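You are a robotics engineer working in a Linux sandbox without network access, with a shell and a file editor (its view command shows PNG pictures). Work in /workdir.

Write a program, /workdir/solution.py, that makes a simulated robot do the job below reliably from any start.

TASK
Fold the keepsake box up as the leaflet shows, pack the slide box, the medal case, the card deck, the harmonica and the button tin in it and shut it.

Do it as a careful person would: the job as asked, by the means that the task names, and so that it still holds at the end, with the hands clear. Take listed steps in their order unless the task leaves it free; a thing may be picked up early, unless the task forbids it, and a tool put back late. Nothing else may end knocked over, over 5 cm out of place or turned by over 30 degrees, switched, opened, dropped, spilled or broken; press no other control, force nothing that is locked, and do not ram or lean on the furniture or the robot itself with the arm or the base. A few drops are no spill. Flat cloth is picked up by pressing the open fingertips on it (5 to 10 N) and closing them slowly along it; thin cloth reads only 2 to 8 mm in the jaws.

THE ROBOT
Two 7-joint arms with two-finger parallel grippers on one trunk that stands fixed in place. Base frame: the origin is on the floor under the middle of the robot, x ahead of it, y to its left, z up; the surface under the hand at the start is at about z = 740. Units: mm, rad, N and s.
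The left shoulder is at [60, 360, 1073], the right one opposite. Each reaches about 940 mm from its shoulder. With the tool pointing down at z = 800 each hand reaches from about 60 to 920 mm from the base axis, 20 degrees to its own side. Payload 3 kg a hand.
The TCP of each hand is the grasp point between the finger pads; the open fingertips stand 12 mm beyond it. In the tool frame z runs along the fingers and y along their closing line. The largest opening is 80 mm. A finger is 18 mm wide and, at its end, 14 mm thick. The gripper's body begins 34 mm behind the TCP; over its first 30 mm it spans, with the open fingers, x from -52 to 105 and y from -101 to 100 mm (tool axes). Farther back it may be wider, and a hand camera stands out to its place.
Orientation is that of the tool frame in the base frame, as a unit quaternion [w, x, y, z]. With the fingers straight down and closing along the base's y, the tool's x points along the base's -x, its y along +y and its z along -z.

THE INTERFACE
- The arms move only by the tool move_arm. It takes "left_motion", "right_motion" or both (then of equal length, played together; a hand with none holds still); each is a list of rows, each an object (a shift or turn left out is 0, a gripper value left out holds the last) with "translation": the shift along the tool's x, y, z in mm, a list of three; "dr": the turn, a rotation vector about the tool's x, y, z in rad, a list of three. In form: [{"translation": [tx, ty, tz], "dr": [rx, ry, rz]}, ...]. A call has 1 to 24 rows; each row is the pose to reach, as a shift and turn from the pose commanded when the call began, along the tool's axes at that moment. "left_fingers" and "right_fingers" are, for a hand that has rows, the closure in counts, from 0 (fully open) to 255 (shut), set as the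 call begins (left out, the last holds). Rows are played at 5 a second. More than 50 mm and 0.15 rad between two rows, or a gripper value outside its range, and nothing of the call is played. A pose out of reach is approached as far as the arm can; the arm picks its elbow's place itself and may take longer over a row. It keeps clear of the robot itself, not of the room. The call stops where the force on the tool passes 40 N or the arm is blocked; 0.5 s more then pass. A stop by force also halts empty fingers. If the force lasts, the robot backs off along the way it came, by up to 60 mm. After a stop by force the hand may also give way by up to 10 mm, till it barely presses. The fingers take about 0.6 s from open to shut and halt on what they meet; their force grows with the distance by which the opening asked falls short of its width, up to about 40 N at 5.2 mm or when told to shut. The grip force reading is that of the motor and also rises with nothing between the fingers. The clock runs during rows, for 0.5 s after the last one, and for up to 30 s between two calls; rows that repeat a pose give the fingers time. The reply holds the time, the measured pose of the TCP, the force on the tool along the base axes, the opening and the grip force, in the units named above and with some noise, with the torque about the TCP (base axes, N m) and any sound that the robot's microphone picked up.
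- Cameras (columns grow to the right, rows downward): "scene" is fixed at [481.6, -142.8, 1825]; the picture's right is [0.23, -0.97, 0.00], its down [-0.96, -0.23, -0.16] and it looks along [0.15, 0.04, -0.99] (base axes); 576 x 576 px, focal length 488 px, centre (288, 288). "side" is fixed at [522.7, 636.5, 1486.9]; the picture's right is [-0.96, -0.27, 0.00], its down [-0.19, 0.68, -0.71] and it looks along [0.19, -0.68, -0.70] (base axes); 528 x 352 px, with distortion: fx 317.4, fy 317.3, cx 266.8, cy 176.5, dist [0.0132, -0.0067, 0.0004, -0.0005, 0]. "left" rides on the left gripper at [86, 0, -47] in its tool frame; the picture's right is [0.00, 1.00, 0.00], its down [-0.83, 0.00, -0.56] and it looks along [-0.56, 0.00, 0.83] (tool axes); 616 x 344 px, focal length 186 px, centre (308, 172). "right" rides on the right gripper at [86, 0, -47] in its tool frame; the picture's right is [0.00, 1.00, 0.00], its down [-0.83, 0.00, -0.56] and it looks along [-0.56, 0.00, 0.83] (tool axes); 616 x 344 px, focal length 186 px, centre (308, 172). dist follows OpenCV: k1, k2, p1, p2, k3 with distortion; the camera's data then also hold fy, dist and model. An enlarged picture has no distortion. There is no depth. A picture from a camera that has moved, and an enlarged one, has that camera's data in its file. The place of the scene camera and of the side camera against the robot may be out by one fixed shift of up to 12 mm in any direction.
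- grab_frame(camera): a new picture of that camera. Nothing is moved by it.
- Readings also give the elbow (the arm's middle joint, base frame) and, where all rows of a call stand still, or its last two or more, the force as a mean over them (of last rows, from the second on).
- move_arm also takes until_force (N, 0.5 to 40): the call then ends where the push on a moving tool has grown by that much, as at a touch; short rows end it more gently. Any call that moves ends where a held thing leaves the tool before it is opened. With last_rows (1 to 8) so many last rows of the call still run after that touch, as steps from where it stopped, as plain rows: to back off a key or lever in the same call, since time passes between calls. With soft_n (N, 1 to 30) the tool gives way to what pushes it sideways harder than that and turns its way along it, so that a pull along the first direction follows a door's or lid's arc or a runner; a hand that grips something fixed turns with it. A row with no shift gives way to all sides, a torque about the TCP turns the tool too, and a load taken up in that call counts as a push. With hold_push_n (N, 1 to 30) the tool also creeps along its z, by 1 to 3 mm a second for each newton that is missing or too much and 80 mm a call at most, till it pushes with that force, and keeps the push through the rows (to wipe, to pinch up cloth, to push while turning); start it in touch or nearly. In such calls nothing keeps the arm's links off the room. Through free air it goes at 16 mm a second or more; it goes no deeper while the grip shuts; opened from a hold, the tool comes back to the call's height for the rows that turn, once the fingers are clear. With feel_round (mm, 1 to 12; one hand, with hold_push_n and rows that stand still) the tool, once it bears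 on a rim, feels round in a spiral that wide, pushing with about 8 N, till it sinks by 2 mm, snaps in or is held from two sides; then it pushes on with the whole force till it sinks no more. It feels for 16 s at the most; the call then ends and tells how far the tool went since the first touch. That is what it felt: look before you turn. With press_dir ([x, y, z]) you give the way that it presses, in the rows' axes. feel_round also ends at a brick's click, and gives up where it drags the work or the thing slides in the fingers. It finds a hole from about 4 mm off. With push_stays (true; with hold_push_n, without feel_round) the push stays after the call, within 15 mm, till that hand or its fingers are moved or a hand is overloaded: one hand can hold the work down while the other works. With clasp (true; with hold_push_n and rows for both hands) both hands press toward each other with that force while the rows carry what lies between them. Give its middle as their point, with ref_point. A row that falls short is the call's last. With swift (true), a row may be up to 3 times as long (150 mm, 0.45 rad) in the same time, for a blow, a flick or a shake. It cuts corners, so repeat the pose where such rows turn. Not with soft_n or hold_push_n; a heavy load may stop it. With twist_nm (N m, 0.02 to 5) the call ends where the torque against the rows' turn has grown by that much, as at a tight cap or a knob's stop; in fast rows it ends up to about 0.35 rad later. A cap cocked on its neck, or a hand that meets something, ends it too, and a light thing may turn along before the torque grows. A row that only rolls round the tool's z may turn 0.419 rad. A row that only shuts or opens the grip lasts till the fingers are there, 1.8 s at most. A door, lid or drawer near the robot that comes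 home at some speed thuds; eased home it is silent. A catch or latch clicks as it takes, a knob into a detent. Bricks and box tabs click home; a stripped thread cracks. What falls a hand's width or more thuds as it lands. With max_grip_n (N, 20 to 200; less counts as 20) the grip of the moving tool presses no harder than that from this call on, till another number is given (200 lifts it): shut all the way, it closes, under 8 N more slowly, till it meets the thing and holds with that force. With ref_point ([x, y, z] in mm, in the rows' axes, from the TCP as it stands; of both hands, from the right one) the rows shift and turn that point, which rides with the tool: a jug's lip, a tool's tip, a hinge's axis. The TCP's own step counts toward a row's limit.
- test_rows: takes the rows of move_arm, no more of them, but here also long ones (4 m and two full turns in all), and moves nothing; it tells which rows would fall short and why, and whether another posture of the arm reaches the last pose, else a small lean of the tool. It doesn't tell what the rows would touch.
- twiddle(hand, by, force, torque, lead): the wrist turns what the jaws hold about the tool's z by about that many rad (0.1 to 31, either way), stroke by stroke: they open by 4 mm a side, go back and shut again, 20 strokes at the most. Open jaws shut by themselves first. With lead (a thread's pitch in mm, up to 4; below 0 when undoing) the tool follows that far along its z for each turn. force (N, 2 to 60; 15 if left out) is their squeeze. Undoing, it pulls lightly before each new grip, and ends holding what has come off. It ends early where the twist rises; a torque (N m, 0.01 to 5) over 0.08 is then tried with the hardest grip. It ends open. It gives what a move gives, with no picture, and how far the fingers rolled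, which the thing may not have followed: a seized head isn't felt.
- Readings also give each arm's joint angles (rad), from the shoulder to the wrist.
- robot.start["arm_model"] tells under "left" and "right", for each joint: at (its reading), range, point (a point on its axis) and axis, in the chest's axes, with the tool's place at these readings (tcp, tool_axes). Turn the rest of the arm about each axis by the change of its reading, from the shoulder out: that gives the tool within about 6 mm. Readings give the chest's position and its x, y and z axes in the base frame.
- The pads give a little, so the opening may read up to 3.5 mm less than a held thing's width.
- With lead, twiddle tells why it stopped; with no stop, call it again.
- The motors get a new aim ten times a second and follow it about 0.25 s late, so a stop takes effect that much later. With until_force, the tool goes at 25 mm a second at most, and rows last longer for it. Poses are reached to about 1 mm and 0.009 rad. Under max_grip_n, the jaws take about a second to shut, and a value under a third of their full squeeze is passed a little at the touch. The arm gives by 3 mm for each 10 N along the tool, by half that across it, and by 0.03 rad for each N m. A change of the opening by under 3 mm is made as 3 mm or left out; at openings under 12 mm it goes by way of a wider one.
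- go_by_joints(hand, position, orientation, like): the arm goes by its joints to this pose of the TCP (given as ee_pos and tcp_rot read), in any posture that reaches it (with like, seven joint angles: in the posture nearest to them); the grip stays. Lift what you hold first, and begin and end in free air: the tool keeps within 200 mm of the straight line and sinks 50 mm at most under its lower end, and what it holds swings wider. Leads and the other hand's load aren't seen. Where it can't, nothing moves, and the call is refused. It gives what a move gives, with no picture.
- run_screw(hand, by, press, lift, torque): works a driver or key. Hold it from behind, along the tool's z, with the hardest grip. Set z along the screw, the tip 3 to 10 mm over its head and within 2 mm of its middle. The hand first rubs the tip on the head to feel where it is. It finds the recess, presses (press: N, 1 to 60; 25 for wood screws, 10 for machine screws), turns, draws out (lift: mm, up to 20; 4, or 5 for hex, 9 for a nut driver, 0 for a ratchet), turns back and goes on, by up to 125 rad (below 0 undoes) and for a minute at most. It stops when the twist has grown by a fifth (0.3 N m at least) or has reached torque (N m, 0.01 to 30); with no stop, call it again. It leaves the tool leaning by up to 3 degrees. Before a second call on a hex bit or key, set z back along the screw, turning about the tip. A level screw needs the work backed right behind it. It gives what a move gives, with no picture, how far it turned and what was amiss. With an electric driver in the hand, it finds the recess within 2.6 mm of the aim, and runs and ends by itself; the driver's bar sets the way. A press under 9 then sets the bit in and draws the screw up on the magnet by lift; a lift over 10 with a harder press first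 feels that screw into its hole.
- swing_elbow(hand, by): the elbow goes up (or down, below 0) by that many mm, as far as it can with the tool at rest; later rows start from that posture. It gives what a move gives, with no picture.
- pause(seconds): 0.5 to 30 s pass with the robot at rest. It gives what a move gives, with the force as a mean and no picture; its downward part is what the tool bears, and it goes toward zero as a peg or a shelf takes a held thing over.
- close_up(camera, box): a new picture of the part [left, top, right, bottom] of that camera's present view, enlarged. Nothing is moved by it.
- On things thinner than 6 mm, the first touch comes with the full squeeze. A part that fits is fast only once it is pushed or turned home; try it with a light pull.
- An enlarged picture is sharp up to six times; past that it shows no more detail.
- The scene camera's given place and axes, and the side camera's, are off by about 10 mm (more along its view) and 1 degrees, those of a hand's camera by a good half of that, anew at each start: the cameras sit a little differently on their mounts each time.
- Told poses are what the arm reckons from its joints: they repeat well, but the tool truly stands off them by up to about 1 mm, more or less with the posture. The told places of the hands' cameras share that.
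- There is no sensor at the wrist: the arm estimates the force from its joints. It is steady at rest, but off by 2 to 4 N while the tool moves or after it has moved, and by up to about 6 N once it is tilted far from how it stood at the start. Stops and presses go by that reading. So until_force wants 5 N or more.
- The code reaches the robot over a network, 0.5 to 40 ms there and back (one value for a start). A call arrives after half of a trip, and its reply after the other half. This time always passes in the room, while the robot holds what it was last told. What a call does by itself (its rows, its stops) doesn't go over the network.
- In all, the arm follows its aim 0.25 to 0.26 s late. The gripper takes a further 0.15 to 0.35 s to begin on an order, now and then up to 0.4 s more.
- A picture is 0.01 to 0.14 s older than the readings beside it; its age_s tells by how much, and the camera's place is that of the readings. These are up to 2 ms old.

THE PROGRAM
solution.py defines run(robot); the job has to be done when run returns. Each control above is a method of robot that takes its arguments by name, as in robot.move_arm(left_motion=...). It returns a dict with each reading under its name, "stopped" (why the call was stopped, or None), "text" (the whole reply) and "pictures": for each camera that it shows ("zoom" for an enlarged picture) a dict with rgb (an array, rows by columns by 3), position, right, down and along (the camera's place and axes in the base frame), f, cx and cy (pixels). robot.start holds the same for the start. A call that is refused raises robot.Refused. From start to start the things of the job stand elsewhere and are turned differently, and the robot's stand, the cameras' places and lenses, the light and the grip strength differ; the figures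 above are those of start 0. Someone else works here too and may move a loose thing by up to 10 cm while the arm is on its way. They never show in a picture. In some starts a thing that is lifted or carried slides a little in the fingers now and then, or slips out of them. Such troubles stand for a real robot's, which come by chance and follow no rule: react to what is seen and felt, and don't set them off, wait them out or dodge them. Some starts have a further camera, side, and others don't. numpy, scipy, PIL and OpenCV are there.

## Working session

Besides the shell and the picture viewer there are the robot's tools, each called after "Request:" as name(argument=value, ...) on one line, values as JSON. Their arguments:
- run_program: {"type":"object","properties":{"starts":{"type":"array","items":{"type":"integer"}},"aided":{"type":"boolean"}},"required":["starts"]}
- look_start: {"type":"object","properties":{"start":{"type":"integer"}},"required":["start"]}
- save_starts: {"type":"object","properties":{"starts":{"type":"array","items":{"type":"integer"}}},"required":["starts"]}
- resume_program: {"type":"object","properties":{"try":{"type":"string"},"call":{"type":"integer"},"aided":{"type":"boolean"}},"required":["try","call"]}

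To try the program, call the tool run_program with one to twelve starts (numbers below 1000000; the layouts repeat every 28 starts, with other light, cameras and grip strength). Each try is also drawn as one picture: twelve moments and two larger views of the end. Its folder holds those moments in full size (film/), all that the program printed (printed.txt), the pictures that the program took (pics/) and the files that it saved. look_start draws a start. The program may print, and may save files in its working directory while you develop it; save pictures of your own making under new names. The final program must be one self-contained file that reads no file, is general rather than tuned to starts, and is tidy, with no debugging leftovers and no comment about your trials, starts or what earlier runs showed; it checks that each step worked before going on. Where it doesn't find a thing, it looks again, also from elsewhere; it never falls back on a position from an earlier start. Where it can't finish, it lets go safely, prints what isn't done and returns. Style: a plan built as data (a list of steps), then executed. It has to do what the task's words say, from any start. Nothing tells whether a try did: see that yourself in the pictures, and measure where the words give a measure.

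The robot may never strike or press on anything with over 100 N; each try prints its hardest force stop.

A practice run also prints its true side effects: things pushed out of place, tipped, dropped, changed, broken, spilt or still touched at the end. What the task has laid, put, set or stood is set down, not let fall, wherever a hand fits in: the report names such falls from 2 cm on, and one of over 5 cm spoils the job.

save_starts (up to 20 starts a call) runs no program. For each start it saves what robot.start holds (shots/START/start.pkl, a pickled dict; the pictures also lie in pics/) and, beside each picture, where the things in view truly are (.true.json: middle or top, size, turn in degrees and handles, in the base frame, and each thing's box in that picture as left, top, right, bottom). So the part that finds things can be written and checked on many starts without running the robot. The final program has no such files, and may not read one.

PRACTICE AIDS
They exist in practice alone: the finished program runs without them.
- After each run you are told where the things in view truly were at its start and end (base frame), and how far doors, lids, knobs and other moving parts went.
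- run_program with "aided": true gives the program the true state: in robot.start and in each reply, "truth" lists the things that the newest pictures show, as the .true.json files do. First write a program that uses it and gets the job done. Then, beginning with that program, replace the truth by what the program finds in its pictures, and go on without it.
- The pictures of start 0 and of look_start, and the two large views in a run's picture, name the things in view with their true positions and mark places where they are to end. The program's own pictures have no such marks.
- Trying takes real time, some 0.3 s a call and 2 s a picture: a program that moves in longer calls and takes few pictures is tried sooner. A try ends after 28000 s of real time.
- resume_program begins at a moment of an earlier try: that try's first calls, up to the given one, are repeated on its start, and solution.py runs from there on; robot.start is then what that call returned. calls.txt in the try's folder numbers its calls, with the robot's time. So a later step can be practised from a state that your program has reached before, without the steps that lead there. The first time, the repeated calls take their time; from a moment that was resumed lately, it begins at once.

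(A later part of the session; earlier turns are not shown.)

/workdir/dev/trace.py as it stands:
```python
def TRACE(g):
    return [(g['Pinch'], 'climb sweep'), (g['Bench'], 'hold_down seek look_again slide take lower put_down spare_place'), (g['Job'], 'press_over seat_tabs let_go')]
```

```bash
cd /workdir && cat src/a_base.py src/b_model.py
```

```text
"""Fold the keepsake box, pack the five keepsakes in it and shut it.

Lengths are in mm, angles in degrees, forces in N. All is worked out for a blank whose lid
lies to the robot's left; for one that lies the other way round, the room is mirrored.

The blank's own frame has its origin on the table under the middle of the base, x across the
blank (away from the robot) and y along it, from the front wall to the lid.
"""
from collections import namedtuple

import cv2
import numpy as np
from scipy.spatial.transform import Rotation

TABLE = 740.0
HANDS = ('left', 'right')
OTHER = {'left': 'right', 'right': 'left'}
SIDE = {'left': 1, 'right': -1}
SHOULDER = {hand: np.array([60.0, 360.0 * SIDE[hand], 1073.0]) for hand in HANDS}
REACH = 775.0                       # from the shoulder, in plan, with the fingers on the table
DOWN = np.diag([-1.0, 1.0, -1.0])   # fingers down, closing along y, camera toward the robot
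UP = np.array([0.0, 0.0, 1.0])
TIP = 11.7                          # the fingertips' end, beyond the TCP
FINGER = 13.5                       # a fingertip's thickness
HALF_FINGER = 8.75                  # half its width


class Stopped(Exception):
    """A move ended short of its goal."""


class GiveUp(Exception):
    """A step could not be done."""


def turn(axis, angle):
    """The rotation by angle about a unit axis."""
    x, y, z = axis
    cross = np.array([[0, -z, y], [z, 0, -x], [-y, x, 0]], float)
    angle = np.radians(angle)
    return np.eye(3) + np.sin(angle) * cross + (1 - np.cos(angle)) * cross @ cross


def rx(angle):
    return turn((1, 0, 0), angle)


def ry(angle):
    return turn((0, 1, 0), angle)


def rz(angle):
    return turn((0, 0, 1), angle)


def unit(angle):
    return np.array([np.cos(np.radians(angle)), np.sin(np.radians(angle))])


def heading(vector):
    return float(np.degrees(np.arctan2(vector[1], vector[0])))


def wrap(angle, period=360.0):
    return (angle + period / 2) % period - period / 2


def reach(hand, point):
    return float(np.linalg.norm((np.asarray(point)[:2] - SHOULDER[hand][:2])))


def tip_pose(point, rotation, x=0.0, y=0.0):
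    """The pose that brings the point (x, y) of the plane of the fingertips to point."""
    return np.asarray(point, float) - rotation @ [x, y, TIP], rotation


def raised(pose, height):
    return pose[0] + UP * height, pose[1]


# ---------------------------------------------------------------------------------- the arms

class Arms:
    """Moves the hands to poses (position, rotation) given in the base frame."""

    def __init__(self, robot):
        self.robot = robot
        self.reply = robot.start
        self.flip = np.eye(3)
        self.name = {hand: hand for hand in HANDS}
        self.aim = {hand: self.pose(hand) for hand in HANDS}
        self.clicks = 0

    def mirror(self):
        """From now on, see the room mirrored left to right."""
        self.flip = np.diag([1.0, -1.0, 1.0])
        self.name = OTHER
        old = self.aim
        self.aim = {OTHER[hand]: (self.flip @ p, self.flip @ r @ self.flip) for hand, (p, r) in old.items()}

    def read(self, hand, what):
        return self.reply[f'{self.name[hand]}_{what}']

    def pose(self, hand):
        w, x, y, z = self.read(hand, 'tcp_rot')
        rotation = Rotation.from_quat([x, y, z, w]).as_matrix()
        return self.flip @ self.read(hand, 'ee_pos'), self.flip @ rotation @ self.flip

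    def force(self, hand):
        return self.flip @ self.read(hand, 'contact_force')

    def gap(self, hand):
        return self.read(hand, 'finger_gap')

    def call(self, control, **options):
        self.reply = getattr(self.robot, control)(**options)
        self.clicks += str(self.reply.get('heard', '')).count('click')

    def pause(self, seconds):
        self.call('pause', seconds=seconds)
        if self.reply['stopped']:
            self.aim = {hand: self.pose(hand) for hand in HANDS}
            raise Stopped(self.reply['stopped'])

    def picture(self, hand):
        """A picture from the hand at rest in free air."""
        self.pause(0.5)
        self.aim[hand] = self.pose(hand)
        return self.robot.grab_frame(camera=self.name[hand])['pictures'][self.name[hand]]

    def play(self, hand, poses, gap=None, **options):
        """One call of move_arm, with a row for each pose."""
        name = self.name[hand]
        if gap is not None:
            options[f'{name}_fingers'] = int(round(255 * (1 - np.clip(gap, 0, 80) / 80)))
        for _ in range(10):
            origin, axes = self.aim[hand]
            rows = [{'translation': (self.flip @ axes.T @ (p - origin)).tolist(),
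                     'dr': Rotation.from_matrix(self.flip @ axes.T @ r @ self.flip).as_rotvec().tolist()}
                    for p, r in poses]
            self.call('move_arm', **{f'{name}_motion': rows}, **options)
            why = self.reply['stopped']
            if not why and any(key.startswith(name) and 'out of reach' in key for key in self.reply):
                why = 'out of reach'
            if not why:
                self.aim[hand] = poses[-1]
                return
            here = self.aim[hand] = self.pose(hand)
            if 'held thing left' not in why:
                break
            nearest = np.argmin([np.linalg.norm(p - here[0]) + 100 * np.linalg.norm(r - here[1]) for p, r in poses])
            poses = poses[nearest:]
        raise Stopped(why)

    def move(self, hand, poses, gap=None, step=40.0, swing=7.5, **options):
        """Go through the poses in straight lines, in rows of at most step mm and swing degrees."""
        rows = []
        p0, r0 = self.aim[hand]
        for p, r in poses:
            spin = Rotation.from_matrix(r0.T @ r).as_rotvec()
            span = max(np.linalg.norm(p - p0) / step, np.degrees(np.linalg.norm(spin)) / swing)
            count = max(1, int(np.ceil(span - 1e-6)))
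            for part in np.arange(1, count + 1) / count:
                rows.append((p0 + (p - p0) * part, r0 @ Rotation.from_rotvec(spin * part).as_matrix()))
            p0, r0 = p, r
        for first in range(0, len(rows), 24):
            self.play(hand, rows[first:first + 24], gap, **options)

    def shift(self, hand, offset, gap=None, **options):
        p, r = self.aim[hand]
        self.move(hand, [(p + offset, r)], gap, **options)

    def grip(self, hand, gap, rows=4, **options):
        """Open or shut the fingers. A jolt as they meet something is no reason to stop."""
        pose = self.aim[hand]
        try:
            self.play(hand, [pose] * rows, gap, **options)
        except Stopped:
            self.play(hand, [pose] * rows, gap, **options)

    def touch(self, hand, pose, force=7):
        """Go slowly to pose; True if the hand met something on the way."""
        try:
            self.move(hand, [pose], step=5, until_force=force)
        except Stopped:
            return True
        return False

    def inward(self, hand):
        way = (SHOULDER[hand] - self.aim[hand][0]) * [1, 1, 0]
        return way / np.linalg.norm(way)

    def trim(self, hand, wanted, limit):
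        """The shift that brings the force on the tool toward wanted, given how the arm yields."""
        shift = (self.force(hand) - wanted) * [0.13, 0.13, 0.3]
        shift -= 0.22 * shift[2] * self.inward(hand)
        return shift * min(1.0, limit / (np.linalg.norm(shift) + 1e-9))

    def bear(self, hand, wanted, limit=3.5, steps=12):
        """Sink in small steps till the force on the tool is as wanted."""
        for _ in range(steps):
            if self.force(hand)[2] > wanted[2] - 2:
                return
            self.shift(hand, self.trim(hand, wanted, limit))

    def rise(self, hand, height, gap=None):
        """Go straight up out of a contact."""
        self.shift(hand, UP * height, gap)
        self.aim[hand] = self.pose(hand)

    def lift(self, hand, height, gap=None):
        """Rise till the TCP is at least height above the table."""
        rise = TABLE + height - self.aim[hand][0][2]
        if rise > 1:
            self.shift(hand, UP * rise, gap)

    def travel(self, hand, pose, gap=None, height=105.0):
        """Go to pose over the top of everything, turning the wrist by way of its middle."""
        p0, r0 = self.aim[hand]
        p1, r1 = pose
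        way = []
        if p0[2] < TABLE + height - 1:
            self.lift(hand, height)
            p0 = self.aim[hand][0]
        above = np.append(p1[:2], max(p1[2], TABLE + height))
        start, end = heading(-r0[:, 0]), heading(-r1[:, 0])
        if abs(end - start) > 130:
            way.append(((p0 + above) / 2, rz((start + end) / 2) @ DOWN))
        way.append((above, r1))
        if above[2] > p1[2]:
            way.append(pose)
        self.move(hand, way, gap)

    def park(self, hand):
        """Wait to the side, where the other arm has room. Going by the joints also sets the elbow straight."""
        name, spot = self.name[hand], np.array([350.0, 410.0 * SIDE[hand], TABLE + 230])
        if np.linalg.norm(self.aim[hand][0] - spot) < 8:
            return
        self.lift(hand, 130)
        swing = -0.17 * SIDE[name]
        try:
            self.call('go_by_joints', hand=name, position=(self.flip @ spot).tolist(), orientation=[0, 0, 1, 0],
                      like=[swing, -0.68, 0, 2.98, 0, 0.85, swing])
        except self.robot.Refused:
            self.travel(hand, (spot, DOWN))
        self.aim[hand] = self.pose(hand)
        if self.reply['stopped']:
            raise Stopped(self.reply['stopped'])

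    def take_turn(self, hand):
        """Get the other arm out of the way, and straighten this one if its elbow has wandered."""
        self.park(OTHER[hand])
        self.straighten(hand)

    def straighten(self, hand):
        if abs(self.read(hand, 'joint angles')[2]) > 0.7:
            self.park(hand)


# --------------------------------------------------------------------------------- the blank

Panel = namedtuple('Panel', 'parent hinge out length pieces')     # the pieces are convex outlines


def both_halves(half):
    return half + [(-x, y) for x, y in reversed(half)]


def cut_blank():
    """The panels of the flat blank, each after the one that it hangs on."""
    def strip(parent, start, end, half_widths, *more):
        outline = both_halves(list(zip(half_widths, (start, end))))
        return Panel(parent, (0, start), (0, np.sign(end)), abs(end - start), [outline, *more])

    tabs = [[(s * 38, -212), (s * 73, -212), (s * 73, -217), (s * 38, -217)] for s in (-1, 1)]
    panels = {
        'base': Panel(None, None, None, None, [both_halves([(101.6, -106.5), (101.6, 106.5)])]),
        'front wall': strip('base', -106.5, -157.6, (101.6, 101.6)),
        'wall top': strip('front wall', -157.6, -164.1, (98.8, 98.8)),
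        'inner wall': strip('wall top', -164.1, -214.0, (99.0, 96.2), *tabs),
        'back wall': strip('base', 106.5, 157.6, (101.6, 101.6)),
        'lid': strip('back wall', 157.6, 360.5, (97.0, 97.0)),
        'flap': strip('lid', 360.5, 404.6, (93.0, 80.5)),
    }
    for name, s in (('near', -1), ('far', 1)):
        side = [(101.6, -103.2), (153.0, -103.2), (153.0, 103.2), (101.6, 103.2)]
        panels[f'{name} side'] = Panel('base', (s * 101.6, 0), (s, 0), 51.4, [[(s * x, y) for x, y in side]])
        for end, e in (('front', -1), ('back', 1)):
            ear = [(104.8, 103.2), (150.8, 103.2), (150.8, 144.0), (140.5, 163.0), (104.8, 163.0)]
            panels[f'{name} {end} ear'] = Panel(f'{name} side', (s * 127, e * 103.2), (0, e), 59.8,
                                                [[(s * x, e * y) for x, y in ear]])
        wing = [(97.0, 163.0), (114.0, 171.5), (129.0, 190.0), (140.2, 212.0), (140.2, 338.5), (97.0, 355.5)]
        panels[f'{name} wing'] = Panel('lid', (s * 97, 240), (s, 0), 43.2, [[(s * x, y) for x, y in wing]])
    return panels


PANELS = cut_blank()
HINGES = [name for name, panel in PANELS.items() if panel.parent]
INDEX = {name: 3 + i for i, name in enumerate(HINGES)}     # a state is x, y, yaw and the hinges' angles
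HALF_CARD = 1.5


def rim(outline, spacing=9.0):
    """Points round a panel's outline, the outline's direction at each, and which are corners."""
    corners = np.array([(x, y, 0.0) for x, y in outline])
    points, ways, is_corner = [], [], []
    for a, b in zip(corners, np.roll(corners, -1, axis=0)):
        length = np.linalg.norm(b - a)
        count = max(2, int(round(length / spacing)))
        points += [a + (b - a) * i / count for i in range(count)]
        ways += [(b - a) / length] * count
        is_corner += [True] + [False] * (count - 1)
    return np.array(points), np.array(ways), np.array(is_corner)


RIMS = [(i, rim(outline)) for i, panel in enumerate(PANELS.values()) for outline in panel.pieces]
RIM_POINT, RIM_WAY, RIM_CORNER = (np.concatenate(part) for part in zip(*(parts for _, parts in RIMS)))
RIM_PANEL = np.concatenate([np.full(len(parts[0]), i) for i, parts in RIMS])
RIM_PARTS = np.split(np.arange(len(RIM_POINT)), np.cumsum([len(parts[0]) for _, parts in RIMS])[:-1])


def unfold(state):
    """Where each panel lies: its rotation and its offset, as two arrays."""
    placed = {'base': (rz(state[2]), np.array([state[0], state[1], TABLE + HALF_CARD]))}
    for name in HINGES:
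        panel = PANELS[name]
        rotation, offset = placed[panel.parent]
        angle = state[INDEX[name]]
        if angle:
            fold = turn((panel.out[1], -panel.out[0], 0), angle)
            hinge = np.array([*panel.hinge, 0.0])
            rotation, offset = rotation @ fold, offset + rotation @ (hinge - fold @ hinge)
        placed[name] = rotation, offset
    return tuple(np.array(part) for part in zip(*placed.values()))


def place(frames, points, panels):
    rotations, offsets = frames
    return np.einsum('nij,nj->ni', rotations[panels], points) + offsets[panels]


def faces(state):
    """The rim points of the card's lower and upper faces."""
    frames = unfold(state)
    middle = place(frames, RIM_POINT, RIM_PANEL)
    normal = HALF_CARD * frames[0][RIM_PANEL, :, 2]
    return np.stack([middle - normal, middle + normal])


def distance_to_blank(points, pose):
    """The least distance, in plan, from the points to a flat blank at pose."""
    local = (points - pose[:2]) @ rz(pose[2])[:2, :2]
    return min(np.linalg.norm(np.maximum(abs(local - middle) - half, 0), axis=1).min()
               for middle, half in (((0, 0), (153, 160)), ((0, 257), (140, 93)), ((0, 93.5), (97, 309.5))))


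class Blank:
    """What is known of the blank: where it lies and how far each crease is bent."""

    def __init__(self):
        self.state = np.zeros(3 + len(HINGES))

    def __getitem__(self, hinge):
        return float(self.state[INDEX[hinge]])

    def __setitem__(self, hinge, angle):
        self.state[INDEX[hinge]] = angle

    @property
    def yaw(self):
        return float(self.state[2])

    @property
    def axes(self):
        return rz(self.yaw)

    def point(self, x, y, z=0.0):
        return np.array([self.state[0], self.state[1], TABLE]) + self.axes @ [x, y, z]

    def local(self, points):
        return (points - self.point(0, 0)) @ self.axes
```

```bash
cd /workdir && cat src/c_vision.py src/d_things.py
```

```text
# ---------------------------------------------------------------------------------- the eyes

NEAR = 20.0                          # what lies nearer to a camera's plane than this is not drawn
CARD_WARMTH, CARD_GREEN = 0.54, 0.07    # the colour of card


class Camera:
    """A hand's camera: how it sits off its told place, and its colour cast."""

    def __init__(self):
        self.mount = np.zeros(6)
        self.cast = np.zeros(2)


class View:
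    """A picture of a hand's camera, with its colours as warmth (red over blue) and green."""

    def __init__(self, picture, camera, flip, tool, gap, load=()):
        self.camera = camera
        self.origin = flip @ picture['position']
        self.axes = np.array([picture['right'], picture['down'], picture['along']]) @ flip
        self.f = picture['f']
        self.centre = np.array([picture['cx'], picture['cy']]) - 0.5
        smooth = cv2.GaussianBlur(np.asarray(picture['rgb'], np.float32), (0, 0), 0.7)
        red, green, blue = np.moveaxis(np.log(smooth + 4), 2, 0)
        self.hues = red - blue, green - (red + blue) / 2
        self.glare = smooth[..., 0] > 215
        self.shape = red.shape
        self.free = ~self.hidden(tool, gap, load)
        self.classify()

    def classify(self):
        self.warmth, self.green = (hue - np.float32(cast) for hue, cast in zip(self.hues, self.camera.cast))
        self.card = (self.warmth > 0.3) & (self.green > -0.02) & (self.green < 0.22) & self.free
        self.table = (self.warmth < -0.04) & (self.green > -0.015) & (self.green < 0.14) & self.free & ~self.glare
        evidence = np.where(self.card, 1, np.where(self.table, -1, -0.4 * self.free)).astype(np.float32)
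        self.evidence = cv2.resize(evidence, None, fx=0.5, fy=0.5, interpolation=cv2.INTER_AREA)

    def balance(self, state):
        """Take the camera's colour cast from the card of the blank."""
        on_blank = (self.draw(faces(state)) > 0) & self.card
        if on_blank.sum() > 500:
            self.camera.cast = np.array([np.median(hue[on_blank]) for hue in self.hues]) - [CARD_WARMTH, CARD_GREEN]
            self.classify()

    def hidden(self, tool, gap, load):
        """The part of the picture that the hand's own fingers, and its load, may hide."""
        parts = [[(x, side * (gap / 2 + y), z) for x in (-14, 14) for y, z in ((-4, 16), (18, 16), (-4, -40), (34, -40))]
                 for side in (-1, 1)]
        mask = np.zeros(self.shape, np.uint8)
        for corners in parts + [load]:
            self.fill(mask, self.project(tool[0] + np.reshape(corners, (-1, 3)) @ tool[1].T)[0])
        return mask > 0

    def lens(self, mount=None):
        mount = self.camera.mount if mount is None else mount
        axes = Rotation.from_rotvec(mount[3:], degrees=True).as_matrix() @ self.axes
        return self.origin + mount[:3] @ self.axes, axes

    def project(self, points, mount=None):
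        """The pixels of points, and whether each lies before the camera."""
        origin, axes = self.lens(mount)
        local = (points - origin) @ axes.T
        return self.centre + self.f * local[..., :2] / np.maximum(local[..., 2:], NEAR), local[..., 2] > NEAR

    def ground(self, pixels, height=0.0):
        """The points at that height over the table which show at pixels."""
        origin, axes = self.lens()
        rays = np.insert((pixels - self.centre) / self.f, 2, 1.0, axis=-1) @ axes
        return origin + rays * (TABLE + height - origin[2]) / np.minimum(rays[..., 2:], -0.05)

    @staticmethod
    def fill(mask, pixels):
        if len(pixels) > 2:
            cv2.fillConvexPoly(mask, cv2.convexHull(np.int32(np.clip(pixels, -1900, 1900) * 16)), 1, shift=4)

    @staticmethod
    def sample(image, pixels):
        pixels = np.float32(pixels).reshape(len(pixels), -1, 2)
        return cv2.remap(np.float32(image), pixels[..., 0], pixels[..., 1], cv2.INTER_LINEAR)

    def draw(self, points, scale=1.0):
        """The blank's silhouette, from the rim points of its two faces."""
        pixels, seen = self.project(points)
        pixels = (pixels + 0.5) * scale - 0.5
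        mask = np.zeros(np.int32(np.multiply(self.shape, scale)), np.uint8)
        for part in RIM_PARTS:
            self.fill(mask, pixels[:, part][seen[:, part]])
        return mask

    def overlap(self, points):
        """How well the silhouette covers what looks like card, and nothing else."""
        return float((self.evidence * self.draw(points, 0.5)).sum())

    def outline(self, state, search):
        """Rim points on the silhouette, each with the edge that the picture shows near it."""
        points = faces(state)
        mask = self.draw(points)
        pixels, seen = self.project(points)
        middle = pixels.mean(axis=0)
        frames = unfold(state)
        way = self.project(place(frames, RIM_POINT + RIM_WAY, RIM_PANEL))[0] - self.project(points.mean(axis=0))[0]
        normal = way[:, ::-1] * [1, -1] / (np.linalg.norm(way, axis=1, keepdims=True) + 1e-9)
        spread = abs(((pixels[1] - middle) * normal).sum(axis=1, keepdims=True))
        covered = [self.sample(mask, middle + s * (spread + 2.5) * normal)[:, 0] > 0.05 for s in (1, -1)]
        normal[covered[0]] *= -1
        upper = ((pixels[1] - pixels[0]) * normal).sum(axis=1) > 0
        edge = np.where(upper[:, None], pixels[1], pixels[0])
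        inside = ((edge > search + 3) & (edge < np.array(self.shape[::-1]) - search - 4)).all(axis=1)
        keep = np.flatnonzero(seen.all(axis=0) & inside & (covered[0] != covered[1]) & ~RIM_CORNER)
        offsets = np.arange(-search - 2, search + 2.1, 0.5)
        line = edge[keep, None] + offsets[:, None] * normal[keep, None]
        if len(keep):
            free = self.sample(self.free, line).min(axis=1) > 0.5
            keep, line = keep[free], line[free]
        if not len(keep):
            return None
        warmth, card = self.sample(self.warmth, line), self.sample(self.card, line)
        level = warmth - (CARD_WARMTH + np.clip(warmth[:, 4:].min(axis=1, keepdims=True), -0.35, 0.15)) / 2
        crossing = (level[:, 3:-4] > 0) & (level[:, 4:-3] <= 0) & (card[:, :-7] > 0.5) & (card[:, 7:] < 0.5)
        best = np.where(crossing, abs(offsets[3:-4] + 0.25), 99).argmin(axis=1) + 3
        row = np.arange(len(keep))
        a, b = level[row, best], level[row, best + 1]
        offset = offsets[best] + 0.5 * a / np.maximum(a - b, 1e-6)
        found = crossing.any(axis=1)
        local = RIM_POINT[keep] + np.where(upper[keep], HALF_CARD, -HALF_CARD)[:, None] * UP
        return Edges(self, local, RIM_PANEL[keep], normal[keep],
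                     (edge[keep] * normal[keep]).sum(axis=1) + np.where(found, offset, 0), found)


class Edges(namedtuple('Edges', 'view points panels normals levels found')):
    def misfit(self, frames, mount=None):
        """By how many pixels the edges seen lie outside the model's."""
        pixels, _ = self.view.project(place(frames, self.points, self.panels), mount)
        return self.levels - (pixels * self.normals).sum(axis=1)


def ascend(score, start, steps, halvings):
    """A nearby maximum of score, by trying each of the steps both ways, then smaller ones."""
    best, top = np.array(start, float), score(start)
    for scale in 0.5 ** np.arange(halvings + 1):
        for _ in range(12):
            before = top
            for step in steps:
                for sign in (scale, -scale):
                    value = score(best + sign * step)
                    if value > top:
                        best, top = best + sign * step, value
                        break
            if top == before:
                break
    return best, top


def coarse_pose(views, state, step, halvings):
    """Shift and turn the blank till its silhouette covers the card."""
    local = (faces(state) - [state[0], state[1], 0]) @ rz(state[2])

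    def score(pose):
        points = local @ rz(pose[2]).T + [pose[0], pose[1], 0]
        return sum(view.overlap(points) for view in views)

    along = unit(state[2])
    steps = [np.array([step, 0, 0]), np.array([0, step, 0]), np.array([0, 0, step / 4]),
             np.array([*(along * step), step / 4])]
    pose, top = ascend(score, state[:3], steps, halvings)
    return np.concatenate([pose, state[3:]]), top


def coarse_angles(views, state, hinge, low, high):
    """The state with the hinge at each angle where the silhouette covers the card well, the best first."""
    trials = np.tile(state, (int((high - low) / 4) + 1, 1))
    trials[:, INDEX[hinge]] = low + 4 * np.arange(len(trials))
    scores = np.array([sum(view.overlap(points) for view in views) for points in map(faces, trials)])
    scores -= 0.05 * abs(trials - state).sum(axis=1)
    padded = np.pad(scores, 1, constant_values=-np.inf)
    peaks = np.flatnonzero((scores >= padded[:-2]) & (scores > padded[2:]))
    return trials[peaks[np.argsort(-scores[peaks])]]


def fine_fit(views, state, doubt, camera=None):
    """Fit the state, which is known to within doubt, to the edges; given a camera, its mount too.

    Returns the state and the share of the silhouette that fits.
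    """
    size = len(state)
    values = np.concatenate([state, camera.mount if camera else np.zeros(6)])
    prior = np.concatenate([state, np.zeros(6)])
    doubt = np.concatenate([doubt, [6, 6, 6, 1, 1, 1] if camera else np.zeros(6)])
    free = np.flatnonzero(doubt)
    share = 0.0

    def misfit(edges, values):
        frames = unfold(values[:size])
        return np.concatenate([e.misfit(frames, values[size:] if camera else None) for e in edges])

    for search in (7, 5, 3, 3):
        edges = [e for e in (view.outline(values[:size], search) for view in views) if e]
        if not edges:
            return values[:size], 0.0
        found = np.concatenate([e.found for e in edges])
        error = misfit(edges, values)
        slopes = np.stack([error - misfit(edges, values + 0.1 * np.eye(len(values))[i]) for i in free], axis=1) / 0.1
        change = np.zeros(len(free))
        for scale in (search / 2, search / 4, search / 4):
            weights = found / (1 + ((error - slopes @ change) / scale) ** 2) ** 2
            change = np.linalg.solve((slopes.T * weights) @ slopes + np.diag(doubt[free] ** -2.0),
                                     (slopes.T * weights) @ error + (prior - values)[free] / doubt[free] ** 2)
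        values[free] += change
        if camera:
            camera.mount = values[size:].copy()
        share = float((found & (abs(error - slopes @ change) < 1.2)).sum() / max(len(found), 30))
    return values[:size], share


def pose_doubt(shift=30.0, spin=10.0):
    return np.concatenate([[shift, shift, spin], np.zeros(len(HINGES))])


def search_blank(views, state):
    """Look for the blank all over the views, however it is turned."""
    pixels = [np.argwhere(view.card[::4, ::4])[:, ::-1] * 4.0 for view in views]
    points = np.concatenate([view.ground(p) for view, p in zip(views, pixels)])
    points = points[(abs(points[:, 0] - 650) < 300) & (abs(points[:, 1]) < 600)]
    if len(points) < 50:
        return state, 0.0
    trials = []
    for yaw in range(0, 360, 30):
        trial = state.copy()
        trial[:3] = *(np.median(points, axis=0) - rz(yaw) @ [0, 90, 0])[:2], yaw
        trials.append(coarse_pose(views, trial, 40.0, 1))
    best = sorted(trials, key=lambda trial: -trial[1])[:4]
    state = max((coarse_pose(views, trial[0], 10.0, 1) for trial in best), key=lambda trial: trial[1])[0]
    state[2] = wrap(state[2])
    return fine_fit(views, state, pose_doubt())


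# ----------------------------------------------------------------------------- the keepsakes

Thing = namedtuple('Thing', 'length width height spot')     # spot: x, y and yaw in the box
THINGS = {
    'medal case': Thing(70, 44, 20, (43, 42, 90)),
    'harmonica': Thing(100, 27, 19, (-35, 69, 0)),
    'slide box': Thing(75, 54, 21, (38, -39, 90)),
    'card deck': Thing(88, 56, 18, (-39, -35, 0)),
    'button tin': Thing(50, 50, 20, (-41, 24, 90)),
}
COLOURS = {
    'medal case': lambda warmth, green: (warmth < -0.1) & (green + 0.12 * warmth < -0.06),
    'slide box': lambda warmth, green: (warmth > 0.55) & (green > 0.23),
    'card deck': lambda warmth, green: (warmth > 0.45) & (green < -0.17),
    'button tin': lambda warmth, green: (warmth < 0.45) & (green > np.where(abs(warmth - 0.1) < 0.15, 0.14, 0.19)),
}


def is_round(name):
    return THINGS[name].length == THINGS[name].width


def radius(name):
    thing = THINGS[name]
    return thing.width / 2 if is_round(name) else float(np.hypot(thing.length, thing.width)) / 2


def body(name, pose, floor=0.0, margin=0.0):
    """The corners of a keepsake that lies at pose (x, y, yaw), floor above the table."""
    thing = THINGS[name]
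    half = np.array([thing.length, thing.width]) / 2 + margin
    if is_round(name):
        ring = [unit(angle) * half for angle in range(0, 360, 20)]
    else:
        ring = [half * signs for signs in ((1, 1), (-1, 1), (-1, -1), (1, -1))]
    corners = np.array([(x, y, z) for z in (0, thing.height) for x, y in ring])
    return corners @ rz(pose[2]).T + [pose[0], pose[1], TABLE + floor]


def footprint(name, pose):
    """Points all over the part of the table that a keepsake covers."""
    thing = THINGS[name]
    grid = np.array([(x, y) for x in np.linspace(-0.5, 0.5, 7) for y in np.linspace(-0.5, 0.5, 5)])
    if is_round(name):
        grid /= np.maximum(1, 2 * np.linalg.norm(grid, axis=1, keepdims=True))
    return grid * [thing.length, thing.width] @ rz(pose[2])[:2, :2].T + pose[:2]


def colour_of(view, name, state, edge):
    """The pixels that have the keepsake's colour, and those that plainly show something else.

    The harmonica's colour is whatever no other thing has.
    """
    on_blank = cv2.dilate(view.draw(faces(state)), np.ones((9, 9))) > 0
    off_table = view.ground(np.stack(np.indices(view.shape)[::-1], axis=-1))[..., 0] < edge + 3
    wood = view.green < 0.2 * view.warmth - 0.1
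    plain = view.table | np.where(on_blank, view.card & ~wood, off_table)
    colours = {other: test(view.warmth, view.green) & view.free for other, test in COLOURS.items()}
    for other in colours.keys() - {name}:
        patches = cv2.morphologyEx(np.uint8(colours[other]), cv2.MORPH_OPEN, np.ones((4, 4)))
        plain |= cv2.dilate(cv2.morphologyEx(patches, cv2.MORPH_CLOSE, np.ones((11, 11))), np.ones((5, 5))) > 0
    return colours.get(name, ~plain & view.free), plain


def fit_thing(view, name, colour, plain, start, floor):
    """The pose near start at which the keepsake's silhouette covers its colour, and how well."""
    around = view.project(body('button tin', (*start, 0), floor, radius(name) + 10))[0]
    low, high = np.int32(np.clip([around.min(axis=0), around.max(axis=0)], 0, None))
    window = np.s_[low[1]:high[1], low[0]:high[0]]
    colour, plain, free = colour[window], plain[window], view.free[window]
    if not colour.size:
        return None, 0.0
    gain, loss = np.where(colour, 1, 0.3 * (free & ~plain)), plain & ~colour

    def mask(pose, margin=0.0, top_only=False):
        corners = view.project(body(name, pose, floor, margin))[0] - low
        drawn = np.zeros(colour.shape, np.uint8)
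        view.fill(drawn, corners[len(corners) // 2 * top_only:])
        return drawn > 0

    def score(pose):
        whole, top = mask(pose), mask(pose, top_only=True)
        return float(gain[whole].sum() - 0.3 * loss[whole].sum() - 0.7 * loss[top].sum())

    steps, yaws = (np.diag([6.0, 6.0, 0])[:2], [0]) if is_round(name) else (np.diag([6.0, 6.0, 12.0]), [0, 45, 90, 135])
    trials = [ascend(score, np.array([*start, yaw]), steps, 1) for yaw in yaws]
    pose, top = ascend(score, max(trials, key=lambda trial: trial[1])[0], steps / 2, 3)
    ring = mask(pose, 20) & ~mask(pose, 7) & free
    area = cv2.contourArea(cv2.convexHull(np.float32(view.project(body(name, pose, floor))[0])))
    if area < 60 or not ring.any():
        return None, 0.0
    return pose, top / area - float(colour[ring].mean()) - float((~plain[ring]).mean()) / (2 if floor else 1)


def find_thing(view, name, state, edge, allowed, floor=0.0):
    """The keepsake's pose in the view, among the places that allowed accepts, and how well it fits."""
    thing = THINGS[name]
    colour, plain = colour_of(view, name, state, edge)
    blobs = cv2.morphologyEx(np.uint8(colour), cv2.MORPH_OPEN, np.ones((2, 2) if name in COLOURS else (4, 4)))
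    blobs = cv2.morphologyEx(blobs, cv2.MORPH_CLOSE, np.ones((7, 7) if name in COLOURS else (3, 3)))
    colour = colour | (blobs > 0)
    starts = []
    for contour in cv2.findContours(blobs, cv2.RETR_LIST, cv2.CHAIN_APPROX_NONE)[0]:
        ground = view.ground(cv2.convexHull(contour)[:, 0].astype(float), floor + thing.height / 2)[:, :2]
        size = cv2.contourArea(np.float32(ground)) / (thing.length * thing.width)
        middle = (ground.min(axis=0) + ground.max(axis=0)) / 2
        if 0.2 < size < 5 and allowed(middle):
            starts.append((abs(np.log(size / 1.5)), middle))
    starts.sort(key=lambda start: start[0])
    fits = [fit_thing(view, name, colour, plain, middle, floor) for _, middle in starts[:5]]
    return max(fits, key=lambda fit: fit[1], default=(None, 0.0))
```

```bash
cd /workdir && cat src/e_pinch.py; cat dev/mk.py dev/wrap.py
```

```text
# ------------------------------------------------------------ raising a panel with one hand

SET = 0.587     # a crease springs back to this share of the angle that it was held at


class Crease:
    """Where a panel's crease lies, and the poses of a hand that closes across it."""

    def __init__(self, blank, name, hand):
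        panel = PANELS[name]
        self.length, self.angle = panel.length, blank[name]
        if name == 'wall top':
            self.length += PANELS['inner wall'].length
            self.angle += blank['inner wall']
        self.origin = blank.point(*panel.hinge)
        self.out = blank.axes @ [*panel.out, 0]
        self.level = blank.axes @ rz(-90 * SIDE[hand] if panel.out[0] else 0) @ DOWN
        self.outer = np.sign(self.level[:, 1] @ self.out)

    def point(self, out, height):
        return self.origin + self.out * out + UP * height

    def tilted(self, tilt):
        """The hand's rotation with the outer finger raised by tilt."""
        return turn(np.cross(self.out, UP), tilt) @ self.level

    def pose(self, heel, gap, tilt):
        """The pose with the inner fingertip's far corner at heel."""
        return tip_pose(heel, self.tilted(tilt), y=-self.outer * (gap / 2 + FINGER))

    def above(self, out, height):
        return tip_pose(self.point(out, height), self.level)

    def pinch_for(self, angle, inside, most_tilt):
        """The gap and tilt at which the outer finger holds the panel at angle."""
        along, normal = unit(angle), unit(angle - 90)
        hinge = np.array([inside, -HALF_CARD]) + HALF_CARD * normal
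        contact = hinge + (self.length - 6) * along
        width = np.sqrt(max(contact @ contact - 17.5 ** 2, 0))
        tilt = heading(contact) - heading((width, 17.5))
        if tilt > most_tilt or angle > 90:
            tilt = most_tilt
            pad = 17.5 if angle < 90 + tilt else 0.0
            width = (hinge @ normal - pad * unit(tilt + 90) @ normal) / (unit(tilt) @ normal)
        return float(np.clip(width - FINGER, 0, 80)), tilt + 1


class Pinch:
    """A hand astride a crease: the inner fingertip holds the blank down, the outer one lifts the panel."""

    def __init__(self, arms, hand, crease, gain):
        self.arms, self.hand, self.crease, self.gain = arms, hand, crease, gain
        self.heel = self.zero = self.tilt = self.width = self.asked = None

    @property
    def gap(self):
        return self.arms.gap(self.hand)

    @property
    def force(self):
        return self.arms.force(self.hand) - self.zero

    @property
    def squeeze(self):
        """The force between the outer pad and the panel's edge."""
        load = np.array([self.force @ self.crease.out, self.force[2]]) @ unit(self.tilt)
        short = self.gap - self.asked
        servo = self.arms.read(self.hand, 'finger_force') if short > 0.5 else self.gain * short
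        return servo + load / 2

    def trim(self, press, pull, limit=2.5):
        return self.arms.trim(self.hand, self.zero + press * UP + pull * self.crease.out, limit)

    def put(self, tilt, width, ask=None, shift=0.0, rows=2, hold=0):
        """Tilt about the heel while the gap becomes width; ask is the gap to order."""
        poses = [self.crease.pose(self.heel + shift * part, self.width + (width - self.width) * part,
                                  self.tilt + (tilt - self.tilt) * part) for part in np.arange(1, rows + 1) / rows]
        self.tilt, self.width, self.heel = tilt, width, self.heel + shift
        self.asked = self.asked if ask is None else ask
        self.arms.play(self.hand, poses + poses[-1:] * hold, ask)

    def land(self, inside, gap, tilt):
        self.heel, self.tilt, self.width, self.asked = self.crease.point(-inside, 8), tilt, gap, gap
        low = self.crease.pose(self.heel, gap, tilt)
        self.arms.move(self.hand, [raised(low, 45), raised(low, 12), low], gap)
        self.zero = self.arms.force(self.hand)
        self.put(tilt, gap, shift=-5.5 * UP)
        for _ in range(5):
            if self.force[2] > 3.5:
                break
            self.put(tilt, gap, shift=-1.5 * UP)

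    def close(self, squeeze, shift):
        more = (squeeze - self.squeeze) / self.gain + self.gap - self.asked
        self.put(self.tilt, self.gap - 0.4, self.gap - max(3.1, more), shift, hold=1)

    def leave(self):
        self.arms.aim[self.hand] = self.arms.pose(self.hand)
        self.arms.shift(self.hand, 10 * UP)
        self.arms.rise(self.hand, 55, gap=80)

    def climb(self, press=27, pull=2):
        """Squeeze the edge of a low panel with the outer pad and tilt the hand, so that friction lifts it."""
        length, angle = self.crease.length, self.crease.angle
        edge = length * unit(angle)[0] + HALF_CARD * unit(angle)[1]
        inside = min(88.5 - edge, 50)
        span = inside + edge - FINGER
        self.land(inside, min(80, span + 5), -1.6)
        self.put(self.tilt, span, span - 2.5, hold=2)
        for _ in range(4):
            if self.force[2] > press - 4:
                break
            self.put(self.tilt, self.gap, shift=self.trim(press, pull, 4))
        self.close(10, self.trim(press, pull))
        self.put(2, self.gap, shift=self.trim(press, pull), rows=3)
        inside = self.gap + FINGER - edge
        on_pad = np.clip(length * unit(angle)[1] - 3, -1, 16)

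        def span_at(tilt):
            height = on_pad + HALF_CARD + inside * unit(tilt)[1]
            return inside * unit(tilt)[0] + np.sqrt(max(length ** 2 - height ** 2, 0))

        def lost(least):
            return self.squeeze < least and on_pad < 9

        for tilt in (5, 8, 11, 14, 17, 20, 22.5, 25, 27.5, 30):
            slack = span_at(self.tilt) - span_at(tilt)
            wanted = np.interp(tilt, [6, 14, 24], [16, 14, 11] if on_pad < 7 else [13, 12, 10]) + 0.85 * self.gain * slack
            for _ in range(3):
                if self.squeeze > wanted - 1:
                    break
                self.close(wanted, self.trim(press, pull))
                if not lost(3.5):
                    break
            if lost(2.5) or self.gap < 36:
                break
            self.put(tilt, self.gap - slack, shift=self.trim(press, pull), rows=3)
            if lost(2.5):
                break
        if not lost(2.5):
            self.arms.pause(4)
        for _ in range(3):
            wider = min(80, self.gap + 8)
            self.put(self.tilt, wider - 1.5, wider, self.trim(press - 8, 0), rows=3)

    def sweep(self, goal, press=16):
        """Hook the outer finger under a raised panel and close the hand till the panel is at goal."""
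        length, angle = self.crease.length, self.crease.angle - 4
        inside, most_tilt = length + 10, 22
        if length * unit(angle)[0] > 32 or goal < 126:
            inside, most_tilt, goal = min(50, 86 - length * unit(angle)[0]), 30, min(goal, 124)
        gap, tilt = self.crease.pinch_for(angle, inside, most_tilt)
        self.land(inside, min(80, gap + 10), max(tilt - 4, -1))
        self.put(self.tilt, self.width, shift=self.trim(press, 0, 4))
        for bent in np.linspace(angle + 6, goal, int((goal - angle) / 12) + 2):
            gap, tilt = self.crease.pinch_for(bent, inside, most_tilt)
            self.put(tilt, gap, gap + (press * unit(tilt)[1] / 2 - 4) / self.gain, self.trim(press, 1), rows=3)
        self.arms.pause(4)
        for share in (0.85, 0.7, 0.55):
            gap, _ = self.crease.pinch_for(goal * share, inside, most_tilt)
            self.put(self.tilt, gap + 3, gap + 5, self.trim(press - 5, 0), rows=3)
        return goal


"""mk.py [until=TITLE] [cheat=1] [resume=RUN:STEPNO] [from=TITLE] [extra=file] -> solution.py with the dev wrapper"""
import sys,glob,pickle,base64,py_compile
a=dict(x.split('=',1) for x in sys.argv[1:])
src=''.join(open(f).read() for f in sorted(glob.glob('/workdir/src/[a-z]_*.py')))
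def records(d):
    out=[]
    with open(d+'/rec.pkl','rb') as f:
        while True:
            try: out.append(pickle.load(f))
            except EOFError: return out
res=''
if 'resume' in a:
    rs=[]
    for part in a['resume'].split(','):
        run,step=part.split(':')
        d=(glob.glob(f'/workdir/runs/{run}') or glob.glob(f'/workdir/runs/{run}*'))[0]
        rec=records(d)
        r=[r for r in rec if r['kind']=='step' and r['number']==int(step)][0]
        print('resume',d.split('/')[-1],'call',r['n'],r['title'])
        rs.append(r)
    res=base64.b64encode(pickle.dumps(rs)).decode()
head=f"\n\nUNTIL={a.get('until','')!r}\nCHEAT={int(a.get('cheat',0))}\nFROM={a.get('from','')!r}\nRESUME={res!r}\n"
head+=open('/workdir/dev/trace.py').read()
extra=open('/workdir/dev/'+a['extra']).read() if 'extra' in a else ''
open(a.get('out','/workdir/solution.py'),'w').write(src+head+open('/workdir/dev/wrap.py').read()+extra)
py_compile.compile(a.get('out','/workdir/solution.py'),doraise=True)


# ======================================================================= development wrapper
import pickle, time, base64, traceback
np.set_printoptions(precision=1, suppress=True, linewidth=200)
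_LOG = open('log.txt', 'w')
_REC = open('rec.pkl', 'wb')
_G = {}
_ABBR = {'front wall': 'FW', 'wall top': 'WT', 'inner wall': 'IW', 'back wall': 'BW', 'lid': 'LID', 'flap': 'FL',
         'near side': 'NS', 'far side': 'FS', 'near front ear': 'nfe', 'far front ear': 'ffe', 'near back ear': 'nbe',
         'far back ear': 'fbe', 'near wing': 'NW', 'far wing': 'FWg'}


def _log(*a):
    p = _G['proxy']
    print(f"#{p.n} {p.t:.0f}s", *a, file=_LOG, flush=True)


def _rec(**k):
    pickle.dump(dict(k, n=_G['proxy'].n), _REC); _REC.flush()


class _Proxy:
    def __init__(s, robot, n):
        s.r, s.n, s.start, s.Refused, s.fresh, s.t = robot, n, robot.start, robot.Refused, {}, robot.start['time_s']
        s.take(robot.start)

    def take(s, r):
        s.t = r.get('time_s', s.t)
        if r.get('truth'):
            s.fresh = {t['name']: t for t in r['truth']}

    def __getattr__(s, name):
        f = getattr(s.r, name)

        def call(**kw):
            s.n += 1
            try:
                r = f(**kw)
            except s.Refused as e:
                _log('REFUSED', name, e); raise
            s.take(r)
            extra = {k: v for k, v in r.items() if k not in s.start and k not in ('truth', 'text') and not any(w in k for w in ('allow', 'mean force', 'taken', 'stops so far', 'stopped in', 'still pressing'))}
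            if name == 'move_arm':
                h = 'left' if 'left_motion' in kw else 'right'
                _rec(kind='move', hand=h, t=s.t, pos=r[h + '_ee_pos'], rot=r[h + '_tcp_rot'], F=r[h + '_contact_force'], gap=r[h + '_finger_gap'],
                     gf=r[h + '_finger_force'], q={x: r[x + '_joint angles'] for x in HANDS}, truth=_tstr(), stopped=r['stopped'],
                     opts={k: v for k, v in kw.items() if 'motion' not in k}, rows=len(kw[h + '_motion']))
            if name == 'go_by_joints':
                h = kw['hand']
                _rec(kind='move', hand=h, t=s.t, pos=r[h + '_ee_pos'], rot=r[h + '_tcp_rot'], F=r[h + '_contact_force'], gap=r[h + '_finger_gap'],
                     gf=r[h + '_finger_force'], q={x: r[x + '_joint angles'] for x in HANDS}, truth=_tstr(), stopped=r['stopped'], opts={'joints': 1}, rows=0)
            if r.get('stopped'):
                _log('  STOP', name, r['stopped'][:95], '|', _tstr())
            if extra:
                _log('  extra', str(extra)[:260])
            return r
        return call


def _mirrored():
    return 'job' in _G and _G['job'].arms.flip[1, 1] < 0


def _true():
    f = _G['proxy'].fresh
    st = np.full(3 + len(HINGES), np.nan)
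    m = _mirrored()
    if 'keepsake box' in f:
        t = f['keepsake box']
        st[:3] = t['centre'][0], t['centre'][1], t['yaw']
        if m:
            st[1:3] = -st[1], wrap(180 - st[2])
    for h in HINGES:
        n = h.replace('near', 'right' if m else 'left').replace('far', 'left' if m else 'right').replace('wing', 'lid wing').replace('flap', 'lid flap')
        if 'keepsake box ' + n in f:
            st[INDEX[h]] = f['keepsake box ' + n]['now']
    return st


def _true_thing(name):
    t = _G['proxy'].fresh.get(name)
    if not t:
        return np.full(3, np.nan)
    return np.array([t['centre'][0], t['centre'][1], t['yaw']]) * ([1, -1, -1] if _mirrored() else 1)


def _tstr():
    t = _true()
    tilt = _G['proxy'].fresh.get('keepsake box', {}).get('tilt', 0)
    return f"T {t[0]:.0f} {t[1]:.0f} {t[2]:.0f} " + (f'tilt{tilt} ' if tilt else '') + ' '.join(f'{_ABBR[h]}={t[INDEX[h]]:.0f}' for h in HINGES if abs(t[INDEX[h]]) > 0.9)


def _cmp(state):
    t = _true()
    e = state - t
    return (f"at {state[0]:.0f} {state[1]:.0f} {state[2]:.1f} err {e[0]:.1f} {e[1]:.1f} {wrap(e[2]):.1f} | " +
            ' '.join(f'{_ABBR[h]}={state[INDEX[h]]:.0f}/{t[INDEX[h]]:.0f}' for h in HINGES if abs(t[INDEX[h]]) > 0.9 or abs(state[INDEX[h]]) > 0.9))


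def _hook(cls, name, before=None, after=None):
    f = getattr(cls, name)

    def g(self, *a, **k):
        ctx = before(self, *a, **k) if before else None
        r = f(self, *a, **k)
        if after:
            x = after(self, ctx, r, *a, **k)
            if x is not None:
                return x
        return r
    setattr(cls, name, g)


def _view_after(self, ctx, r, picture, camera, flip, tool, gap, load=()):
    self.n = _G['proxy'].n
    _rec(kind='view', picture={k: v for k, v in picture.items() if k != 'rgb'}, mount=camera.mount.copy(), cast=camera.cast.copy(), flip=flip, tool=tool,
         gap=gap, load=load, true=_true(), things={n: _true_thing(n) for n in THINGS})


_hook(View, '__init__', after=_view_after)
_fine = fine_fit


def fine_fit(*a, **k):
    r = _fine(*a, **k)
    _G.setdefault('shares', []).append(round(r[1], 2))
    return r


def _measure_before(self, views, spans=None):
    _G['shares'] = []
    return self.blank.state.copy(), time.process_time()


def _measure_after(self, ctx, ok, views, spans=None):
    _rec(kind='measure', views=[v.n for v in views], prior=ctx[0], spans=spans, state=self.blank.state.copy(), ok=ok, true=_true(), shares=_G['shares'])
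    _log('  measure', 'ok' if ok else 'FAILED', _G['shares'], f'{time.process_time() - ctx[1]:.1f}s', _cmp(self.blank.state))
    if CHEAT:
        t = _true()
        e = abs(self.blank.state - t)
        bad = e > np.r_[4, 6, 2, np.full(len(HINGES), 9)]
        if bad.any() or not ok:
            _log('  CHEAT', [(['x', 'y', 'yaw'] + HINGES)[i] for i in np.flatnonzero(bad)])
            self.blank.state = np.where(bad, t, self.blank.state)
            return True


_hook(Bench, 'measure', _measure_before, _measure_after)


def _sight_after(self, ctx, ok, name, views, allowed, floor=0.0):
    t = _true_thing(name)
    p = self.places.get(name, np.full(3, np.nan))
    _rec(kind='sight', views=[v.n for v in views], name=name, floor=floor, place=p, ok=ok, true=t, state=self.blank.state.copy(), before=ctx)
    _log('  sight', name, 'ok' if ok else 'FAILED', p, 'err', np.r_[p[:2] - t[:2], wrap(p[2] - t[2], 180)], _G.get('fits'))


def _sight_before(self, name, *a, **k):
    _G['fits'] = []
    return self.places.get(name)


_hook(Bench, 'sight', _sight_before, _sight_after)
_find = find_thing


def find_thing(*a, **k):
    r = _find(*a, **k)
    _G.setdefault('fits', []).append(round(r[1], 2))
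    return r


def _clear(*a, **k):
    _G['shares'] = []


_hook(Bench, 'find_blank', _clear, lambda self, c, r: _log('  found', _G['shares'], _cmp(self.blank.state)))
_hook(Bench, 'tune_camera', _clear, lambda self, c, r, hand: _log('  tuned', hand, _G['shares'], _cmp(self.blank.state), 'mount', self.cameras[hand].mount.round(2).tolist(), 'cast', self.cameras[hand].cast.round(2).tolist(), 'gain', round(self.gain[hand], 2)))
_hook(Bench, 'survey', None, lambda self, c, r: _log('  edge', self.edge, 'work', self.work.state[:3]))


def _trace(cls, name):
    def brief(a):
        return [np.round(x, 1).tolist() if isinstance(x, (np.ndarray, float)) else x for x in a if isinstance(x, (str, int, float, np.ndarray))]
    _hook(cls, name, lambda self, *a, **k: _log(' >', name, *brief(a)), lambda self, c, r, *a, **k: _log(' <', name, *brief([r]), _tstr()))


for _c, _names in TRACE(globals()):
    for _n in _names.split():
        _trace(_c, _n)


def _save(job, number):
    d = {k: v for k, v in job.__dict__.items() if k not in ('arms', 'cameras', 'blank', 'work')}
    _rec(kind='step', number=number, title=PLAN[number][0], job=d, blank=job.blank.state, work=job.work.state, cams={h: c.__dict__ for h, c in job.cameras.items()},
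         arms={k: v for k, v in job.arms.__dict__.items() if k not in ('robot', 'reply')})


_carry = carry_out


def run(robot):
    saved = pickle.loads(base64.b64decode(RESUME)) if RESUME else None
    if saved:
        def _far(s):
            a = s['arms']
            return sum(np.linalg.norm(a['flip'] @ a['aim'][h][0] - robot.start[a['name'][h] + '_ee_pos']) for h in HANDS)
        saved = min(saved, key=_far)
    proxy = _G['proxy'] = _Proxy(robot, saved['n'] if saved else 0)
    job = _G['job'] = Job(proxy)
    first = 0
    if saved:
        job.__dict__.update(saved['job']); job.arms.__dict__.update(saved['arms'])
        job.blank.state, job.work.state = saved['blank'], saved['work']
        for h in HANDS:
            job.cameras[h].__dict__.update(saved['cams'][h])
        titles = [s[0] for s in PLAN]
        first = titles.index(FROM or saved['title'])
    t0 = time.time()
    for number, (title, action, *arguments) in enumerate(PLAN):
        if number < first:
            continue
        _save(job, number)
        if UNTIL and title.startswith(UNTIL):
            print('until', title, f'call {proxy.n} t {proxy.t:.0f} real {time.time() - t0:.0f}'); return
        _log('STEP', number, title, f'(real {time.time() - t0:.0f})')
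        try:
            _carry(job, getattr(Job, action.__name__), arguments)
        except (GiveUp, robot.Refused) as why:
            _log('GAVE UP', why)
            print('GAVE UP', title, why, f'call {proxy.n} t {proxy.t:.0f}')
            job.let_go()
            return
        except Exception:
            _log('CRASH', traceback.format_exc())
            print('CRASH', title, traceback.format_exc()[-400:])
            return
    _log('DONE', _tstr())
    print('DONE', f'call {proxy.n} t {proxy.t:.0f} real {time.time() - t0:.0f}')
```

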